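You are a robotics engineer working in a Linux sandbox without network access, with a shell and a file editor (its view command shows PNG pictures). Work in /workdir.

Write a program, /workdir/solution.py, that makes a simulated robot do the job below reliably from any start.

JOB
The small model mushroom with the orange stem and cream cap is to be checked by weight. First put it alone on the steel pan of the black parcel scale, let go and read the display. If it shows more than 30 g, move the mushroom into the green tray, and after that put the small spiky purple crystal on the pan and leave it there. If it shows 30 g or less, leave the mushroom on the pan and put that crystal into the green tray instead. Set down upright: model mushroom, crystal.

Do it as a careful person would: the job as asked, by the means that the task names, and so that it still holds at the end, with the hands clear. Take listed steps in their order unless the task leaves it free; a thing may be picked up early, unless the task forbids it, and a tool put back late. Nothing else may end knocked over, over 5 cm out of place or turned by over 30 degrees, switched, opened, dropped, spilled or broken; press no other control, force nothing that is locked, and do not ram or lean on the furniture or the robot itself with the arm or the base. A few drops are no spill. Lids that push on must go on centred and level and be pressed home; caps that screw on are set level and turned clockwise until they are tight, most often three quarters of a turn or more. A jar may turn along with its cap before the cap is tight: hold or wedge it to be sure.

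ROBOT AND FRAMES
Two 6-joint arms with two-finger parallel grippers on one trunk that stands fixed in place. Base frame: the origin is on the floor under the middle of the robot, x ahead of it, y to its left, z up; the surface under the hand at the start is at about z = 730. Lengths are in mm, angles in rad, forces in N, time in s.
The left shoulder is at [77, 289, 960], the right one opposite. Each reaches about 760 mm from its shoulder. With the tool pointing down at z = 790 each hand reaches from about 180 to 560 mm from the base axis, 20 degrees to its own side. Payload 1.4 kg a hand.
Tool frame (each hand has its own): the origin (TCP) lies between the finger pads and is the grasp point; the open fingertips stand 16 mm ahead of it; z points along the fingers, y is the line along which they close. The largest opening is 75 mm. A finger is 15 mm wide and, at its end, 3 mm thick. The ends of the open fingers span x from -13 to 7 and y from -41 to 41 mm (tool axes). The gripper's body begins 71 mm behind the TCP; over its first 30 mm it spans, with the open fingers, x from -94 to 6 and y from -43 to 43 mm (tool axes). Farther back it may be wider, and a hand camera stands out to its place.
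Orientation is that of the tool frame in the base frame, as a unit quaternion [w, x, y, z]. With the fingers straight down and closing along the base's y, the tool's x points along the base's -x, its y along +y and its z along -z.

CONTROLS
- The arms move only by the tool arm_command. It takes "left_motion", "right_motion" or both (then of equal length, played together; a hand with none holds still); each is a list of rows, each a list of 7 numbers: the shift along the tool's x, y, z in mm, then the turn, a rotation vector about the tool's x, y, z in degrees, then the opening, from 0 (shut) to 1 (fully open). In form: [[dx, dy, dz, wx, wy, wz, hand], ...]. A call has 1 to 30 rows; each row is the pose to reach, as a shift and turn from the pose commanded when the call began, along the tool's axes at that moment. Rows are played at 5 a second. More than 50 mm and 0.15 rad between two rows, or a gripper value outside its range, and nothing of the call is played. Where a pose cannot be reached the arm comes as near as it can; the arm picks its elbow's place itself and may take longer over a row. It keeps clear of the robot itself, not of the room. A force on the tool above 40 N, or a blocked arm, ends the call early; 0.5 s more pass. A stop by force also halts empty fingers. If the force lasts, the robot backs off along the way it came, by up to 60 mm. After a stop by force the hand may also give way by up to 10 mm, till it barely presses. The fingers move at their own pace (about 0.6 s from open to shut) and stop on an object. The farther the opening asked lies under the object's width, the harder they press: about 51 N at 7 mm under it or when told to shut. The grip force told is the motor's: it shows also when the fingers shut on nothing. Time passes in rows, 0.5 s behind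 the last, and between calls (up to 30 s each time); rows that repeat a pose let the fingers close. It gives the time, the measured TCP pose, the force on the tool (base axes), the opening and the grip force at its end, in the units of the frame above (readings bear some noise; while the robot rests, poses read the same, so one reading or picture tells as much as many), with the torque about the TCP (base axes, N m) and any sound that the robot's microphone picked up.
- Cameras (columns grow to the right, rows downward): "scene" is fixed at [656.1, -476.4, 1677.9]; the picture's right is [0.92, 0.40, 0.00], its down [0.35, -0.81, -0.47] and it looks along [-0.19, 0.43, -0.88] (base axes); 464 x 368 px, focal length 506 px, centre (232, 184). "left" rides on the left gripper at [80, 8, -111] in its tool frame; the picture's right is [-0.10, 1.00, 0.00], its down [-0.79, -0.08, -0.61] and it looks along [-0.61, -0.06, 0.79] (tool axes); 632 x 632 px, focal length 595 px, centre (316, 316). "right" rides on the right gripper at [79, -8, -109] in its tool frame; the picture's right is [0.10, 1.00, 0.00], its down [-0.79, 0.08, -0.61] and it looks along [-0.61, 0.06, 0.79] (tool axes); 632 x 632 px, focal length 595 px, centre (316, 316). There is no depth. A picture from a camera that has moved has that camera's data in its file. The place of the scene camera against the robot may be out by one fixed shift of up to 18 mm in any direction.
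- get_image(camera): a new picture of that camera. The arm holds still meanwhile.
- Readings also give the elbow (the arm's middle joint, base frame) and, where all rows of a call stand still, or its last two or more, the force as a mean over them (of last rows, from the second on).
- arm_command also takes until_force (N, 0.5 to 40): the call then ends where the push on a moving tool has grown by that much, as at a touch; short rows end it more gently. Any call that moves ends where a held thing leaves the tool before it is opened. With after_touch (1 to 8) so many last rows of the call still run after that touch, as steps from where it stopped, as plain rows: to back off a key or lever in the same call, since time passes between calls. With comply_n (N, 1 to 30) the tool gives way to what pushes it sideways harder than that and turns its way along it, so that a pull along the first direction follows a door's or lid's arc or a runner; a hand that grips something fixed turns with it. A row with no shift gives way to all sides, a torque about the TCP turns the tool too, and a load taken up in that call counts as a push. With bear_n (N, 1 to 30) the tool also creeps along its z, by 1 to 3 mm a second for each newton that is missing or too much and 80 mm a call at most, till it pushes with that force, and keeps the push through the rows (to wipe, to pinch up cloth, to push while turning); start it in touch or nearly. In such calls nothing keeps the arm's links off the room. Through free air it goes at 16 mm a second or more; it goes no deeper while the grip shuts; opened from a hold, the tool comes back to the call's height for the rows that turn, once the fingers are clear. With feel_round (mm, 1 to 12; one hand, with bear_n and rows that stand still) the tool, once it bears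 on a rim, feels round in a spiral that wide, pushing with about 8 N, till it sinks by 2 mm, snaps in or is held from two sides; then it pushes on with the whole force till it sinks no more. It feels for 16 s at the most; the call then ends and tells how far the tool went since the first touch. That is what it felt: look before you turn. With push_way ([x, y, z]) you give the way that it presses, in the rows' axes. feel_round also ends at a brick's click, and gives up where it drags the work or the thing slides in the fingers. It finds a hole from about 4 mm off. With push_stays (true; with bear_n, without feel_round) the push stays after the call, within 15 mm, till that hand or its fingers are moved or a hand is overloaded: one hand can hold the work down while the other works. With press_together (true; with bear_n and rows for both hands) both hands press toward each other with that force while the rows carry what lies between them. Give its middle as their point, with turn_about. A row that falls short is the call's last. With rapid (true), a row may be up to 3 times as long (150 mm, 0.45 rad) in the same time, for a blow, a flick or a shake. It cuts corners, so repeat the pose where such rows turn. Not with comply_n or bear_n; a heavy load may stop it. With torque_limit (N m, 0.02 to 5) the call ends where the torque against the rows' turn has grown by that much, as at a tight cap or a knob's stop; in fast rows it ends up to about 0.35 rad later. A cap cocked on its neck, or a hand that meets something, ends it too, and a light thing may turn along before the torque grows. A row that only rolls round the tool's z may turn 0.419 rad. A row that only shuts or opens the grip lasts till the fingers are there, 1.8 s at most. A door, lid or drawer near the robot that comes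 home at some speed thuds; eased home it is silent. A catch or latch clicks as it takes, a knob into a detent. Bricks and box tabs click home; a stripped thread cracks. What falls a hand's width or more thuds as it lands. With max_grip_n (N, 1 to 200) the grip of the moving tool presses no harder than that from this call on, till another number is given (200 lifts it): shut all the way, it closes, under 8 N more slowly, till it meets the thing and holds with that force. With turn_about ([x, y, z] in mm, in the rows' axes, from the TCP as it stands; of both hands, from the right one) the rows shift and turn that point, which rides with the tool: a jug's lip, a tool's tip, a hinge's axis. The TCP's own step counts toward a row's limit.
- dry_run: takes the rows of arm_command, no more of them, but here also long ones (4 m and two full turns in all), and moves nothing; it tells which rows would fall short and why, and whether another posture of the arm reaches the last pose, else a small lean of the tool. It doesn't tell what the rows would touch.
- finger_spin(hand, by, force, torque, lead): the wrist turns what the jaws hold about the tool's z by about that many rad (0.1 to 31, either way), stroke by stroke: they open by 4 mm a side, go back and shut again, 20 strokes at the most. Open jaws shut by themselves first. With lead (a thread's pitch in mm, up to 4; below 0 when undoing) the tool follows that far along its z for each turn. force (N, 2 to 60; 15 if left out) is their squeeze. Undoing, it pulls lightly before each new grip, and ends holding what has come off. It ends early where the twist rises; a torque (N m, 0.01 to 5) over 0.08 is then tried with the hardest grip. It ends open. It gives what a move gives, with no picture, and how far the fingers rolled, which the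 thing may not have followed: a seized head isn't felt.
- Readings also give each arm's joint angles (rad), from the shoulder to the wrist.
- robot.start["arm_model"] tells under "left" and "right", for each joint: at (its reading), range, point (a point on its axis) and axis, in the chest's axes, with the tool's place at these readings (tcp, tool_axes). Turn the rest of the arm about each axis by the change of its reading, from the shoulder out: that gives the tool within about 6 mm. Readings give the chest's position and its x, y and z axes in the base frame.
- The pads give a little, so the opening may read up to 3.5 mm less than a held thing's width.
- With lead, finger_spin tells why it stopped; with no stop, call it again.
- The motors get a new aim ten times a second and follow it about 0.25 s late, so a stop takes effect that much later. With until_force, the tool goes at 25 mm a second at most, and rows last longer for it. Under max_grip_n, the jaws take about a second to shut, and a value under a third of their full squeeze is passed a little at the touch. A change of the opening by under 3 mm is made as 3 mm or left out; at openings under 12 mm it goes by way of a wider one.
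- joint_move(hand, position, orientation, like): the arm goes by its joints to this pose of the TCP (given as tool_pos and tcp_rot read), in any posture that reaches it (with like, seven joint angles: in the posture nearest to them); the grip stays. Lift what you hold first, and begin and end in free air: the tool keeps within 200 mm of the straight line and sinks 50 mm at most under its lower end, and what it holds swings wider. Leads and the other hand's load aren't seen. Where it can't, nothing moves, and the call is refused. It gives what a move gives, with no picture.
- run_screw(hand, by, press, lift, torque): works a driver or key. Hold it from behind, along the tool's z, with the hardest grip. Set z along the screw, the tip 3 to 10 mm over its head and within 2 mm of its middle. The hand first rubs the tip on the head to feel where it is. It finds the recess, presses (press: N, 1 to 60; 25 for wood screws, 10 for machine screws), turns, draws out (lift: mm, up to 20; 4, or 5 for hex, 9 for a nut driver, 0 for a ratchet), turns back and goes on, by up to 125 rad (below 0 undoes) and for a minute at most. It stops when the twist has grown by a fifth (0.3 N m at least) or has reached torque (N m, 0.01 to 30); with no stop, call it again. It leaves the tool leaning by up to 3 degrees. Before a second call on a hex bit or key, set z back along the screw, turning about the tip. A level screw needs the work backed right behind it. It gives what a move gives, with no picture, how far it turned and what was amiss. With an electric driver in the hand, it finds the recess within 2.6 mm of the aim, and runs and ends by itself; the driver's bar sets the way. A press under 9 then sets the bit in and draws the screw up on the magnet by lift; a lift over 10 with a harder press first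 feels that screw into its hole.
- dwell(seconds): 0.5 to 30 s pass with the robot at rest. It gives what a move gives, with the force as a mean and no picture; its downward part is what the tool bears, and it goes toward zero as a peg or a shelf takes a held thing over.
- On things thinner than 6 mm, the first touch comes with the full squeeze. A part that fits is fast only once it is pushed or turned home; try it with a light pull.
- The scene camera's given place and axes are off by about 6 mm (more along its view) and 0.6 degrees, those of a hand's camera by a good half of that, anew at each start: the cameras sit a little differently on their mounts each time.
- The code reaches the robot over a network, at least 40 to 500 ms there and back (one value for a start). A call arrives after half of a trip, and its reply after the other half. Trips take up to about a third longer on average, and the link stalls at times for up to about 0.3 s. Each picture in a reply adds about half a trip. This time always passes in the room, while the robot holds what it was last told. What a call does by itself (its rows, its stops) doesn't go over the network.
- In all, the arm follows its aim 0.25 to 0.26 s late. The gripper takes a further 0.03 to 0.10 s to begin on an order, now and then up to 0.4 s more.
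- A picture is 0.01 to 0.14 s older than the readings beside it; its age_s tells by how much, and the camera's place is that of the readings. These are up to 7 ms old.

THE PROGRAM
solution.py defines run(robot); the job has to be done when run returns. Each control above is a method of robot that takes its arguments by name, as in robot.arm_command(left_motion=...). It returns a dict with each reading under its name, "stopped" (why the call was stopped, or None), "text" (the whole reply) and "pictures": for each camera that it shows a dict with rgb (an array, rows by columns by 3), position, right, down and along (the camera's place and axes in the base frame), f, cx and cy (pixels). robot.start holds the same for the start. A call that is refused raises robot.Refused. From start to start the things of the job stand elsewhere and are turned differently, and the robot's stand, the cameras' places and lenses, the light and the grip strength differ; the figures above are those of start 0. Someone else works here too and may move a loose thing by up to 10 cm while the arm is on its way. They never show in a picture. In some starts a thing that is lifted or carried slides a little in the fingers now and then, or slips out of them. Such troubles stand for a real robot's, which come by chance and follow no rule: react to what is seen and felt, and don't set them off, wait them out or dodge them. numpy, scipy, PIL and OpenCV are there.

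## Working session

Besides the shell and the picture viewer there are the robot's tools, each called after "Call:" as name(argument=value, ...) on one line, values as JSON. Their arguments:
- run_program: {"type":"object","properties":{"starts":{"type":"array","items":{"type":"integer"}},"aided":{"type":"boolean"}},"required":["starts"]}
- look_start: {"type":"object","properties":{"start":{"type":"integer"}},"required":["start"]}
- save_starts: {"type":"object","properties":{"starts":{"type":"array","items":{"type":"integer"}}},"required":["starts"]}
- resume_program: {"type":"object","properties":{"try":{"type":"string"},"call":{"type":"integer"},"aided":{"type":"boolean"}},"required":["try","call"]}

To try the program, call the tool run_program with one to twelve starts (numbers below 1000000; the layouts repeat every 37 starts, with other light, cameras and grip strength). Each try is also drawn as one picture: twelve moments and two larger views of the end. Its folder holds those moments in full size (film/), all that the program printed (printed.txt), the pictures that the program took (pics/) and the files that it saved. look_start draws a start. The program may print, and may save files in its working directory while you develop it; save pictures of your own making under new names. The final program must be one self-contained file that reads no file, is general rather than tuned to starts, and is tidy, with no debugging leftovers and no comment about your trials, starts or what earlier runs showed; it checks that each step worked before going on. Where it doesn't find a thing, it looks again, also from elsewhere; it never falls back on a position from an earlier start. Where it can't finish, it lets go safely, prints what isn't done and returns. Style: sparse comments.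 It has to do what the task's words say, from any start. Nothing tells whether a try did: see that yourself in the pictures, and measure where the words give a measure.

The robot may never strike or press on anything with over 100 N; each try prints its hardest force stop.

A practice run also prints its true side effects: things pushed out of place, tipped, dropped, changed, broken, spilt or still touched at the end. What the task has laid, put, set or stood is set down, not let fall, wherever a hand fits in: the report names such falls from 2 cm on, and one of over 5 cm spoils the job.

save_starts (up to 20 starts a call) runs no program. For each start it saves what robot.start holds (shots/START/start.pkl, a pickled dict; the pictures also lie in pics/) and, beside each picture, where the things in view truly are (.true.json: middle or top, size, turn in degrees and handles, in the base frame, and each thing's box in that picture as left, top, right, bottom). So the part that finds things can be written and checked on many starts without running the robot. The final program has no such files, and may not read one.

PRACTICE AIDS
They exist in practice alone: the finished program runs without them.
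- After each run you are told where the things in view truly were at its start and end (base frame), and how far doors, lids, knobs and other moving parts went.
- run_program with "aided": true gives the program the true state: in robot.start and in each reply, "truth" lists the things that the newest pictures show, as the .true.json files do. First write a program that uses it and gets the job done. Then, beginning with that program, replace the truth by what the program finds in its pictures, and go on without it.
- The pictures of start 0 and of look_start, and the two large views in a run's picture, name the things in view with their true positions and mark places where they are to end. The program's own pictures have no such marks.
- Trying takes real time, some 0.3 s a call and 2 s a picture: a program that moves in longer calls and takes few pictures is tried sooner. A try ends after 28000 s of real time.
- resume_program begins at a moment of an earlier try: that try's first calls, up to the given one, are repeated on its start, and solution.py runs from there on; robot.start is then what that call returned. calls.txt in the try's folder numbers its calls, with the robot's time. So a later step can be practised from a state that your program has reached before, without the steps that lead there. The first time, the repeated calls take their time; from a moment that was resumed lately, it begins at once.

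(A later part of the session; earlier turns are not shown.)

Call:
run_program(starts=[504,505,506,508,509,510,511,513,514,515,516,517])

```text
start 504: the program ran to its end; ended at 189 s after 143 calls; force stops 0; side effects: none; picture: runs/068_start504/film.png
truly, at the start (base frame, mm): model mushroom middle [535.0, -159.0, 761.0], turned -151.0 degrees; parcel scale pan top [418.0, 140.0, 748.0], turned -90.0 degrees; finished parts tray middle [591.0, 142.0, 740.0], turned -95.0 degrees; model crystal middle [437.0, 15.0, 751.0], turned 161.0 degrees; ring diorama middle [400.0, -315.0, 829.0], turned -142.0 degrees; parcel scale middle [400.0, 140.0, 739.0], turned -90.0 degrees; parcel scale tare button middle [314.0, 85.0, 749.0], slid to -0.0 (shut 0.0, open 2.0); model cat middle [319.0, -218.0, 750.0], turned -126.0 degrees; model turtle middle [336.0, -158.0, 738.0], turned -121.0 degrees; model penguin middle [335.0, -100.0, 747.0], turned -144.0 degrees; model frog middle [400.0, -110.0, 745.0], turned -142.0 degrees; first jointed lizard sixth link middle [560.0, -198.0, 735.0], turned to -14.0 degrees (shut -30.0, open 30.0)
truly, at the end (base frame, mm): model mushroom middle [594.0, 141.0, 765.0], turned -53.0 degrees; parcel scale pan top [418.0, 140.0, 748.0], turned -90.0 degrees; finished parts tray middle [591.0, 142.0, 740.0], turned -95.0 degrees; model crystal middle [411.0, 142.0, 769.0], turned 171.0 degrees; ring diorama middle [400.0, -315.0, 829.0], turned -142.0 degrees; model cat middle [319.0, -218.0, 750.0], turned -126.0 degrees; model turtle middle [336.0, -158.0, 738.0], turned -121.0 degrees
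truly, parts that move: parcel scale tare button slides from 0 (shut) to 2 (open) mm: -0 at the start, -0 to -0 on the way, -0 at the end; first jointed lizard sixth link turns from -30 (shut) to 30 (open) degrees: -14 at the start, -14 to -14 on the way, -14 at the end; first jointed lizard fifth link turns from -30 (shut) to 30 (open) degrees: -22 at the start, -22 to -22 on the way, -22 at the end; second jointed lizard sixth link turns from -30 (shut) to 30 (open) degrees: -14 at the start, -14 to -14 on the way, -14 at the end; first jointed lizard fourth link turns from -30 (shut) to 30 (open) degrees: -16 at the start, -16 to -16 on the way, -16 at the end; first jointed lizard third link turns from -30 (shut) to 30 (open) degrees: 8 at the start, 8 to 8 on the way, 8 at the end; first jointed lizard second link turns from -30 (shut) to 30 (open) degrees: 18 at the start, 18 to 18 on the way, 18 at the end; second jointed lizard fifth link turns from -30 (shut) to 30 (open) degrees: -22 at the start, -22 to -22 on the way, -22 at the end
The display shows 55 g.
Done.

start 505: the program ran to its end; ended at 189 s after 131 calls; force stops 0; side effects: none; picture: runs/068_start505/film.png
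truly, at the start (base frame, mm): model mushroom middle [524.0, -195.0, 761.0], turned 145.0 degrees; parcel scale pan top [418.0, 90.0, 748.0], turned -90.0 degrees; finished parts tray middle [629.0, 124.0, 740.0], turned 131.0 degrees; model crystal middle [419.0, -52.0, 751.0], turned -38.0 degrees; ring diorama middle [400.0, -365.0, 829.0], turned -142.0 degrees; parcel scale tare button middle [314.0, 35.0, 749.0], slid to -0.0 (shut 0.0, open 2.0); parcel scale middle [400.0, 90.0, 739.0], turned -90.0 degrees; model cat middle [319.0, -268.0, 750.0], turned -126.0 degrees; model penguin middle [335.0, -150.0, 747.0], turned -144.0 degrees; model turtle middle [336.0, -208.0, 738.0], turned -121.0 degrees; model frog middle [400.0, -160.0, 745.0], turned -142.0 degrees
truly, at the end (base frame, mm): model mushroom middle [631.0, 122.0, 765.0], turned -128.0 degrees; parcel scale pan top [418.0, 90.0, 748.0], turned -90.0 degrees; finished parts tray middle [629.0, 124.0, 740.0], turned 131.0 degrees; model crystal middle [423.0, 88.0, 769.0], turned -25.0 degrees; ring diorama middle [400.0, -365.0, 829.0], turned -142.0 degrees; model cat middle [319.0, -268.0, 750.0], turned -126.0 degrees; model turtle middle [336.0, -208.0, 738.0], turned -121.0 degrees
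truly, parts that move: parcel scale tare button slides from 0 (shut) to 2 (open) mm: -0 at the start, -0 to -0 on the way, -0 at the end; first jointed lizard sixth link turns from -30 (shut) to 30 (open) degrees: -14 at the start, -14 to -14 on the way, -14 at the end; first jointed lizard fifth link turns from -30 (shut) to 30 (open) degrees: -22 at the start, -22 to -22 on the way, -22 at the end; first jointed lizard fourth link turns from -30 (shut) to 30 (open) degrees: -16 at the start, -16 to -16 on the way, -16 at the end; second jointed lizard sixth link turns from -30 (shut) to 30 (open) degrees: -14 at the start, -14 to -14 on the way, -14 at the end; first jointed lizard third link turns from -30 (shut) to 30 (open) degrees: 8 at the start, 8 to 8 on the way, 8 at the end; first jointed lizard second link turns from -30 (shut) to 30 (open) degrees: 18 at the start, 18 to 18 on the way, 18 at the end; second jointed lizard fifth link turns from -30 (shut) to 30 (open) degrees: -22 at the start, -22 to -22 on the way, -22 at the end
The display shows 55 g.
Done.

start 506: the program ran to its end; ended at 175 s after 137 calls; force stops 0; side effects: none; picture: runs/068_start506/film.png
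truly, at the start (base frame, mm): model mushroom middle [464.0, -227.0, 761.0], turned -105.0 degrees; parcel scale pan top [468.0, 90.0, 748.0], turned -90.0 degrees; finished parts tray middle [680.0, 134.0, 740.0], turned -93.0 degrees; model crystal middle [402.0, -83.0, 751.0], turned -42.0 degrees; parcel scale middle [450.0, 90.0, 739.0], turned -90.0 degrees; parcel scale tare button middle [364.0, 35.0, 749.0], slid to -0.0 (shut 0.0, open 2.0); ring diorama middle [450.0, -365.0, 829.0], turned -142.0 degrees; model cat middle [369.0, -268.0, 750.0], turned -126.0 degrees; model penguin middle [385.0, -150.0, 747.0], turned -144.0 degrees; model turtle middle [386.0, -208.0, 738.0], turned -121.0 degrees; model frog middle [450.0, -160.0, 745.0], turned -142.0 degrees
truly, at the end (base frame, mm): model mushroom middle [678.0, 137.0, 765.0], turned 20.0 degrees; parcel scale pan top [468.0, 90.0, 748.0], turned -90.0 degrees; finished parts tray middle [680.0, 134.0, 740.0], turned -93.0 degrees; model crystal middle [460.0, 95.0, 769.0], turned -23.0 degrees; ring diorama middle [450.0, -365.0, 829.0], turned -142.0 degrees; model cat middle [369.0, -268.0, 750.0], turned -126.0 degrees; model turtle middle [386.0, -208.0, 738.0], turned -121.0 degrees
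truly, parts that move: parcel scale tare button slides from 0 (shut) to 2 (open) mm: -0 at the start, -0 to -0 on the way, -0 at the end; first jointed lizard sixth link turns from -30 (shut) to 30 (open) degrees: -14 at the start, -14 to -14 on the way, -14 at the end; first jointed lizard fifth link turns from -30 (shut) to 30 (open) degrees: -22 at the start, -22 to -22 on the way, -22 at the end; first jointed lizard fourth link turns from -30 (shut) to 30 (open) degrees: -16 at the start, -16 to -16 on the way, -16 at the end; second jointed lizard sixth link turns from -30 (shut) to 30 (open) degrees: -14 at the start, -14 to -14 on the way, -14 at the end; first jointed lizard third link turns from -30 (shut) to 30 (open) degrees: 8 at the start, 8 to 8 on the way, 8 at the end; first jointed lizard second link turns from -30 (shut) to 30 (open) degrees: 18 at the start, 18 to 18 on the way, 18 at the end; second jointed lizard fifth link turns from -30 (shut) to 30 (open) degrees: -22 at the start, -22 to -22 on the way, -22 at the end
The display shows 55 g.
Done.

start 508: the program ran to its end; ended at 187 s after 155 calls; force stops 0; side effects: none; picture: runs/068_start508/film.png
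truly, at the start (base frame, mm): model mushroom middle [526.0, -173.0, 761.0], turned 75.0 degrees; parcel scale pan top [468.0, 140.0, 748.0], turned -90.0 degrees; finished parts tray middle [640.0, 87.0, 740.0], turned 94.0 degrees; model crystal middle [528.0, 8.0, 751.0], turned 164.0 degrees; parcel scale tare button middle [364.0, 85.0, 749.0], slid to -0.0 (shut 0.0, open 2.0); ring diorama middle [450.0, -315.0, 829.0], turned -142.0 degrees; parcel scale middle [450.0, 140.0, 739.0], turned -90.0 degrees; model penguin middle [385.0, -100.0, 747.0], turned -144.0 degrees; model cat middle [369.0, -218.0, 750.0], turned -126.0 degrees; model frog middle [450.0, -110.0, 745.0], turned -142.0 degrees; model turtle middle [386.0, -158.0, 738.0], turned -121.0 degrees; first jointed lizard sixth link middle [610.0, -198.0, 735.0], turned to -14.0 degrees (shut -30.0, open 30.0); second jointed lizard sixth link middle [645.0, -230.0, 735.0], turned to -14.0 degrees (shut -30.0, open 30.0)
truly, at the end (base frame, mm): model mushroom middle [642.0, 91.0, 765.0], turned 120.0 degrees; parcel scale pan top [468.0, 140.0, 748.0], turned -90.0 degrees; finished parts tray middle [640.0, 87.0, 740.0], turned 94.0 degrees; model crystal middle [466.0, 135.0, 769.0], turned -166.0 degrees; ring diorama middle [450.0, -315.0, 829.0], turned -142.0 degrees; model cat middle [369.0, -218.0, 750.0], turned -126.0 degrees
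truly, parts that move: parcel scale tare button slides from 0 (shut) to 2 (open) mm: -0 at the start, -0 to -0 on the way, -0 at the end; first jointed lizard sixth link turns from -30 (shut) to 30 (open) degrees: -14 at the start, -14 to -14 on the way, -14 at the end; second jointed lizard sixth link turns from -30 (shut) to 30 (open) degrees: -14 at the start, -14 to -14 on the way, -14 at the end; first jointed lizard fifth link turns from -30 (shut) to 30 (open) degrees: -22 at the start, -22 to -22 on the way, -22 at the end; first jointed lizard fourth link turns from -30 (shut) to 30 (open) degrees: -16 at the start, -16 to -16 on the way, -16 at the end; first jointed lizard third link turns from -30 (shut) to 30 (open) degrees: 8 at the start, 8 to 8 on the way, 8 at the end; first jointed lizard second link turns from -30 (shut) to 30 (open) degrees: 18 at the start, 18 to 18 on the way, 18 at the end; second jointed lizard fifth link turns from -30 (shut) to 30 (open) degrees: -22 at the start, -22 to -22 on the way, -22 at the end
The display shows 55 g.
Trying again: the crystal is not where it was.
Done.

start 509: the program ran to its end; ended at 183 s after 147 calls; force stops 0; side effects: none; picture: runs/068_start509/film.png
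truly, at the start (base frame, mm): model mushroom middle [539.0, -185.0, 761.0], turned 75.0 degrees; parcel scale pan top [468.0, 140.0, 748.0], turned -90.0 degrees; finished parts tray middle [711.0, 117.0, 740.0], turned -98.0 degrees; model crystal middle [544.0, -17.0, 751.0], turned -9.0 degrees; parcel scale tare button middle [364.0, 85.0, 749.0], slid to -0.0 (shut 0.0, open 2.0); parcel scale middle [450.0, 140.0, 739.0], turned -90.0 degrees; ring diorama middle [450.0, -315.0, 829.0], turned -142.0 degrees; model cat middle [369.0, -218.0, 750.0], turned -126.0 degrees; model penguin middle [385.0, -100.0, 747.0], turned -144.0 degrees; model frog middle [450.0, -110.0, 745.0], turned -142.0 degrees; model turtle middle [386.0, -158.0, 738.0], turned -121.0 degrees
truly, at the end (base frame, mm): model mushroom middle [722.0, 100.0, 765.0], turned 117.0 degrees; parcel scale pan top [468.0, 140.0, 748.0], turned -90.0 degrees; finished parts tray middle [711.0, 117.0, 740.0], turned -98.0 degrees; model crystal middle [467.0, 139.0, 769.0], turned 2.0 degrees; ring diorama middle [450.0, -315.0, 829.0], turned -142.0 degrees; model cat middle [369.0, -218.0, 750.0], turned -126.0 degrees; model turtle middle [386.0, -158.0, 738.0], turned -121.0 degrees
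truly, parts that move: parcel scale tare button slides from 0 (shut) to 2 (open) mm: -0 at the start, -0 to -0 on the way, -0 at the end; first jointed lizard sixth link turns from -30 (shut) to 30 (open) degrees: -14 at the start, -14 to -14 on the way, -14 at the end; first jointed lizard fifth link turns from -30 (shut) to 30 (open) degrees: -22 at the start, -22 to -22 on the way, -22 at the end; first jointed lizard fourth link turns from -30 (shut) to 30 (open) degrees: -16 at the start, -16 to -16 on the way, -16 at the end; second jointed lizard sixth link turns from -30 (shut) to 30 (open) degrees: -14 at the start, -14 to -14 on the way, -14 at the end; first jointed lizard third link turns from -30 (shut) to 30 (open) degrees: 8 at the start, 8 to 8 on the way, 8 at the end; first jointed lizard second link turns from -30 (shut) to 30 (open) degrees: 18 at the start, 18 to 18 on the way, 18 at the end; first jointed lizard first link turns from -30 (shut) to 30 (open) degrees: 14 at the start, 14 to 14 on the way, 14 at the end
The display shows 55 g.
Done.

start 510: the program ran to its end; ended at 187 s after 134 calls; force stops 0; side effects: none; picture: runs/068_start510/film.png
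truly, at the start (base frame, mm): model mushroom middle [578.0, -105.0, 761.0], turned -118.0 degrees; parcel scale pan top [468.0, 140.0, 748.0], turned -90.0 degrees; finished parts tray middle [636.0, 84.0, 740.0], turned 82.0 degrees; model crystal middle [504.0, 17.0, 751.0], turned 148.0 degrees; parcel scale tare button middle [364.0, 85.0, 749.0], slid to -0.0 (shut 0.0, open 2.0); ring diorama middle [450.0, -315.0, 829.0], turned -142.0 degrees; parcel scale middle [450.0, 140.0, 739.0], turned -90.0 degrees; model cat middle [369.0, -218.0, 750.0], turned -126.0 degrees; model penguin middle [385.0, -100.0, 747.0], turned -144.0 degrees; model frog middle [450.0, -110.0, 745.0], turned -142.0 degrees; model turtle middle [386.0, -158.0, 738.0], turned -121.0 degrees; first jointed lizard sixth link middle [610.0, -198.0, 735.0], turned to -14.0 degrees (shut -30.0, open 30.0)
truly, at the end (base frame, mm): model mushroom middle [644.0, 81.0, 765.0], turned -90.0 degrees; parcel scale pan top [468.0, 140.0, 748.0], turned -90.0 degrees; finished parts tray middle [644.0, 82.0, 740.0], turned 81.0 degrees; model crystal middle [470.0, 141.0, 769.0], turned 161.0 degrees; ring diorama middle [450.0, -315.0, 829.0], turned -142.0 degrees; model cat middle [369.0, -218.0, 750.0], turned -126.0 degrees; model turtle middle [386.0, -158.0, 738.0], turned -121.0 degrees
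truly, parts that move: parcel scale tare button slides from 0 (shut) to 2 (open) mm: -0 at the start, -0 to -0 on the way, -0 at the end; first jointed lizard sixth link turns from -30 (shut) to 30 (open) degrees: -14 at the start, -14 to -14 on the way, -14 at the end; first jointed lizard fifth link turns from -30 (shut) to 30 (open) degrees: -22 at the start, -22 to -22 on the way, -22 at the end; second jointed lizard sixth link turns from -30 (shut) to 30 (open) degrees: -14 at the start, -14 to -14 on the way, -14 at the end; first jointed lizard fourth link turns from -30 (shut) to 30 (open) degrees: -16 at the start, -16 to -16 on the way, -16 at the end; first jointed lizard third link turns from -30 (shut) to 30 (open) degrees: 8 at the start, 8 to 8 on the way, 8 at the end; first jointed lizard second link turns from -30 (shut) to 30 (open) degrees: 18 at the start, 18 to 18 on the way, 18 at the end; second jointed lizard fifth link turns from -30 (shut) to 30 (open) degrees: -22 at the start, -22 to -22 on the way, -22 at the end
The display shows 55 g.
Done.

start 511: the simulator could not run this start; take another

start 513: the program ran to its end; ended at 181 s after 141 calls; force stops 0; side effects: none; picture: runs/068_start513/film.png
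truly, at the start (base frame, mm): model mushroom middle [517.0, -161.0, 761.0], turned -88.0 degrees; parcel scale pan top [418.0, 90.0, 748.0], turned -90.0 degrees; finished parts tray middle [609.0, 171.0, 740.0], turned -131.0 degrees; model crystal middle [524.0, -102.0, 751.0], turned 11.0 degrees; ring diorama middle [400.0, -365.0, 829.0], turned -142.0 degrees; parcel scale tare button middle [314.0, 35.0, 749.0], slid to -0.0 (shut 0.0, open 2.0); parcel scale middle [400.0, 90.0, 739.0], turned -90.0 degrees; model cat middle [319.0, -268.0, 750.0], turned -126.0 degrees; model turtle middle [336.0, -208.0, 738.0], turned -121.0 degrees; model penguin middle [335.0, -150.0, 747.0], turned -144.0 degrees; model frog middle [400.0, -160.0, 745.0], turned -142.0 degrees; first jointed lizard sixth link middle [560.0, -248.0, 735.0], turned to -14.0 degrees (shut -30.0, open 30.0)
truly, at the end (base frame, mm): model mushroom middle [608.0, 169.0, 765.0], turned -115.0 degrees; parcel scale pan top [418.0, 90.0, 748.0], turned -90.0 degrees; finished parts tray middle [609.0, 171.0, 740.0], turned -131.0 degrees; model crystal middle [415.0, 84.0, 769.0], turned 72.0 degrees; ring diorama middle [400.0, -365.0, 829.0], turned -142.0 degrees; model cat middle [319.0, -268.0, 750.0], turned -126.0 degrees; model turtle middle [336.0, -208.0, 738.0], turned -121.0 degrees
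truly, parts that move: parcel scale tare button slides from 0 (shut) to 2 (open) mm: -0 at the start, -0 to -0 on the way, -0 at the end; first jointed lizard sixth link turns from -30 (shut) to 30 (open) degrees: -14 at the start, -14 to -14 on the way, -14 at the end; first jointed lizard fifth link turns from -30 (shut) to 30 (open) degrees: -22 at the start, -22 to -22 on the way, -22 at the end; first jointed lizard fourth link turns from -30 (shut) to 30 (open) degrees: -16 at the start, -16 to -16 on the way, -16 at the end; first jointed lizard third link turns from -30 (shut) to 30 (open) degrees: 8 at the start, 8 to 8 on the way, 8 at the end; first jointed lizard second link turns from -30 (shut) to 30 (open) degrees: 18 at the start, 18 to 18 on the way, 18 at the end; second jointed lizard sixth link turns from -30 (shut) to 30 (open) degrees: -14 at the start, -14 to -14 on the way, -14 at the end; second jointed lizard fifth link turns from -30 (shut) to 30 (open) degrees: -22 at the start, -22 to -22 on the way, -22 at the end
The display shows 55 g.
Trying again: the crystal is not where it was.
Done.

start 514: the program ran to its end; ended at 195 s after 147 calls; force stops 0; side effects: none; picture: runs/068_start514/film.png
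truly, at the start (base frame, mm): model mushroom middle [631.0, -159.0, 761.0], turned -6.0 degrees; parcel scale pan top [518.0, 140.0, 748.0], turned -90.0 degrees; finished parts tray middle [732.0, 151.0, 740.0], turned -2.0 degrees; model crystal middle [516.0, 3.0, 751.0], turned 14.0 degrees; parcel scale tare button middle [414.0, 85.0, 749.0], slid to -0.0 (shut 0.0, open 2.0); parcel scale middle [500.0, 140.0, 739.0], turned -90.0 degrees; ring diorama middle [500.0, -315.0, 829.0], turned -142.0 degrees; model cat middle [419.0, -218.0, 750.0], turned -126.0 degrees; model penguin middle [435.0, -100.0, 747.0], turned -144.0 degrees; model turtle middle [436.0, -158.0, 738.0], turned -121.0 degrees; model frog middle [500.0, -110.0, 745.0], turned -142.0 degrees
truly, at the end (base frame, mm): model mushroom middle [719.0, 151.0, 765.0], turned 32.0 degrees; parcel scale pan top [518.0, 140.0, 748.0], turned -90.0 degrees; finished parts tray middle [732.0, 151.0, 740.0], turned -2.0 degrees; model crystal middle [527.0, 142.0, 769.0], turned 29.0 degrees; ring diorama middle [500.0, -315.0, 829.0], turned -142.0 degrees; model cat middle [419.0, -218.0, 750.0], turned -126.0 degrees
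truly, parts that move: parcel scale tare button slides from 0 (shut) to 2 (open) mm: -0 at the start, -0 to -0 on the way, -0 at the end; first jointed lizard sixth link turns from -30 (shut) to 30 (open) degrees: -14 at the start, -14 to -14 on the way, -14 at the end; first jointed lizard fifth link turns from -30 (shut) to 30 (open) degrees: -22 at the start, -22 to -22 on the way, -22 at the end; first jointed lizard fourth link turns from -30 (shut) to 30 (open) degrees: -16 at the start, -16 to -16 on the way, -16 at the end; second jointed lizard sixth link turns from -30 (shut) to 30 (open) degrees: -14 at the start, -14 to -14 on the way, -14 at the end; first jointed lizard third link turns from -30 (shut) to 30 (open) degrees: 8 at the start, 8 to 8 on the way, 8 at the end; first jointed lizard second link turns from -30 (shut) to 30 (open) degrees: 18 at the start, 18 to 18 on the way, 18 at the end; second jointed lizard fifth link turns from -30 (shut) to 30 (open) degrees: -22 at the start, -22 to -22 on the way, -22 at the end
The display shows 55 g.
Done.

start 515: the program ran to its end; ended at 220 s after 134 calls; force stops 0; side effects: none; picture: runs/068_start515/film.png
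truly, at the start (base frame, mm): model mushroom middle [633.0, -165.0, 761.0], turned 12.0 degrees; parcel scale pan top [518.0, 140.0, 748.0], turned -90.0 degrees; finished parts tray middle [718.0, 92.0, 740.0], turned -95.0 degrees; model crystal middle [503.0, -8.0, 751.0], turned -140.0 degrees; parcel scale tare button middle [414.0, 85.0, 749.0], slid to -0.0 (shut 0.0, open 2.0); parcel scale middle [500.0, 140.0, 739.0], turned -90.0 degrees; ring diorama middle [500.0, -315.0, 829.0], turned -142.0 degrees; model penguin middle [435.0, -100.0, 747.0], turned -144.0 degrees; model cat middle [420.0, -218.0, 750.0], turned -126.0 degrees; model frog middle [500.0, -110.0, 745.0], turned -142.0 degrees; model turtle middle [436.0, -158.0, 738.0], turned -121.0 degrees
truly, at the end (base frame, mm): model mushroom middle [718.0, 91.0, 765.0], turned 73.0 degrees; parcel scale pan top [518.0, 140.0, 748.0], turned -90.0 degrees; finished parts tray middle [718.0, 92.0, 740.0], turned -95.0 degrees; model crystal middle [530.0, 136.0, 769.0], turned -124.0 degrees; ring diorama middle [500.0, -315.0, 829.0], turned -142.0 degrees; model cat middle [420.0, -218.0, 750.0], turned -126.0 degrees; model turtle middle [436.0, -158.0, 738.0], turned -121.0 degrees
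truly, parts that move: parcel scale tare button slides from 0 (shut) to 2 (open) mm: -0 at the start, -0 to -0 on the way, -0 at the end; first jointed lizard sixth link turns from -30 (shut) to 30 (open) degrees: -14 at the start, -14 to -14 on the way, -14 at the end; first jointed lizard fifth link turns from -30 (shut) to 30 (open) degrees: -22 at the start, -22 to -22 on the way, -22 at the end; second jointed lizard sixth link turns from -30 (shut) to 30 (open) degrees: -14 at the start, -14 to -14 on the way, -14 at the end; first jointed lizard fourth link turns from -30 (shut) to 30 (open) degrees: -16 at the start, -16 to -16 on the way, -16 at the end; first jointed lizard third link turns from -30 (shut) to 30 (open) degrees: 8 at the start, 8 to 8 on the way, 8 at the end; first jointed lizard second link turns from -30 (shut) to 30 (open) degrees: 18 at the start, 18 to 18 on the way, 18 at the end; second jointed lizard fifth link turns from -30 (shut) to 30 (open) degrees: -22 at the start, -22 to -22 on the way, -22 at the end
The display shows 55 g.
Trying again: the mushroom is not where it was set down.
Done.

start 516: the program ran to its end; ended at 204 s after 149 calls; force stops 0; side effects: none; picture: runs/068_start516/film.png
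truly, at the start (base frame, mm): model mushroom middle [548.0, -285.0, 761.0], turned -91.0 degrees; parcel scale pan top [518.0, 40.0, 748.0], turned -90.0 degrees; finished parts tray middle [729.0, -2.0, 740.0], turned -158.0 degrees; model crystal middle [537.0, -95.0, 751.0], turned 40.0 degrees; parcel scale tare button middle [414.0, -15.0, 749.0], slid to -0.0 (shut 0.0, open 2.0); ring diorama middle [500.0, -415.0, 829.0], turned -142.0 degrees; model cat middle [419.0, -318.0, 750.0], turned -126.0 degrees; parcel scale middle [500.0, 40.0, 739.0], turned -90.0 degrees; model turtle middle [436.0, -258.0, 738.0], turned -121.0 degrees; model penguin middle [435.0, -200.0, 747.0], turned -144.0 degrees; model frog middle [500.0, -210.0, 745.0], turned -142.0 degrees
truly, at the end (base frame, mm): model mushroom middle [694.0, -17.0, 765.0], turned 23.0 degrees; parcel scale pan top [518.0, 40.0, 748.0], turned -90.0 degrees; finished parts tray middle [729.0, -2.0, 740.0], turned -158.0 degrees; model crystal middle [523.0, 37.0, 769.0], turned 60.0 degrees; ring diorama middle [500.0, -415.0, 829.0], turned -142.0 degrees; model cat middle [419.0, -318.0, 750.0], turned -126.0 degrees; model turtle middle [436.0, -258.0, 738.0], turned -121.0 degrees; model penguin middle [435.0, -200.0, 747.0], turned -144.0 degrees
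truly, parts that move: parcel scale tare button slides from 0 (shut) to 2 (open) mm: -0 at the start, -0 to -0 on the way, -0 at the end; first jointed lizard sixth link turns from -30 (shut) to 30 (open) degrees: -14 at the start, -14 to -14 on the way, -14 at the end; first jointed lizard fifth link turns from -30 (shut) to 30 (open) degrees: -22 at the start, -22 to -22 on the way, -22 at the end; first jointed lizard fourth link turns from -30 (shut) to 30 (open) degrees: -16 at the start, -16 to -16 on the way, -16 at the end; first jointed lizard third link turns from -30 (shut) to 30 (open) degrees: 8 at the start, 8 to 8 on the way, 8 at the end; first jointed lizard second link turns from -30 (shut) to 30 (open) degrees: 18 at the start, 18 to 18 on the way, 18 at the end; second jointed lizard sixth link turns from -30 (shut) to 30 (open) degrees: -14 at the start, -14 to -14 on the way, -14 at the end; second jointed lizard fifth link turns from -30 (shut) to 30 (open) degrees: -22 at the start, -22 to -22 on the way, -22 at the end
The display shows 55 g.
Trying again: the mushroom is not where it was set down.
Trying again: the crystal is not where it was.
Done.

start 517: the program ran to its end; ended at 187 s after 145 calls; force stops 0; side effects: none; picture: runs/068_start517/film.png
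truly, at the start (base frame, mm): model mushroom middle [525.0, -181.0, 761.0], turned -139.0 degrees; parcel scale pan top [418.0, 90.0, 748.0], turned -90.0 degrees; finished parts tray middle [593.0, 141.0, 740.0], turned -92.0 degrees; model crystal middle [418.0, -66.0, 751.0], turned -154.0 degrees; ring diorama middle [400.0, -365.0, 829.0], turned -142.0 degrees; model cat middle [319.0, -268.0, 750.0], turned -126.0 degrees; parcel scale tare button middle [314.0, 35.0, 749.0], slid to -0.0 (shut 0.0, open 2.0); parcel scale middle [400.0, 90.0, 739.0], turned -90.0 degrees; model turtle middle [336.0, -208.0, 738.0], turned -121.0 degrees; model penguin middle [335.0, -150.0, 747.0], turned -144.0 degrees; model frog middle [400.0, -160.0, 745.0], turned -142.0 degrees; first jointed lizard sixth link middle [560.0, -248.0, 735.0], turned to -14.0 degrees (shut -30.0, open 30.0); second jointed lizard sixth link middle [595.0, -280.0, 735.0], turned to -14.0 degrees (shut -30.0, open 30.0)
truly, at the end (base frame, mm): model mushroom middle [596.0, 139.0, 765.0], turned -90.0 degrees; parcel scale pan top [418.0, 90.0, 748.0], turned -90.0 degrees; finished parts tray middle [594.0, 141.0, 740.0], turned -92.0 degrees; model crystal middle [428.0, 87.0, 769.0], turned -137.0 degrees; ring diorama middle [400.0, -365.0, 829.0], turned -142.0 degrees; model cat middle [319.0, -268.0, 750.0], turned -126.0 degrees; model turtle middle [336.0, -208.0, 738.0], turned -121.0 degrees; model penguin middle [335.0, -150.0, 747.0], turned -144.0 degrees
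truly, parts that move: parcel scale tare button slides from 0 (shut) to 2 (open) mm: -0 at the start, -0 to -0 on the way, -0 at the end; first jointed lizard sixth link turns from -30 (shut) to 30 (open) degrees: -14 at the start, -14 to -14 on the way, -14 at the end; second jointed lizard sixth link turns from -30 (shut) to 30 (open) degrees: -14 at the start, -14 to -14 on the way, -14 at the end; first jointed lizard fifth link turns from -30 (shut) to 30 (open) degrees: -22 at the start, -22 to -22 on the way, -22 at the end; first jointed lizard fourth link turns from -30 (shut) to 30 (open) degrees: -16 at the start, -16 to -16 on the way, -16 at the end; first jointed lizard third link turns from -30 (shut) to 30 (open) degrees: 8 at the start, 8 to 8 on the way, 8 at the end; first jointed lizard second link turns from -30 (shut) to 30 (open) degrees: 18 at the start, 18 to 18 on the way, 18 at the end; first jointed lizard first link turns from -30 (shut) to 30 (open) degrees: 14 at the start, 14 to 14 on the way, 14 at the end
The display shows 55 g.
Done.
```

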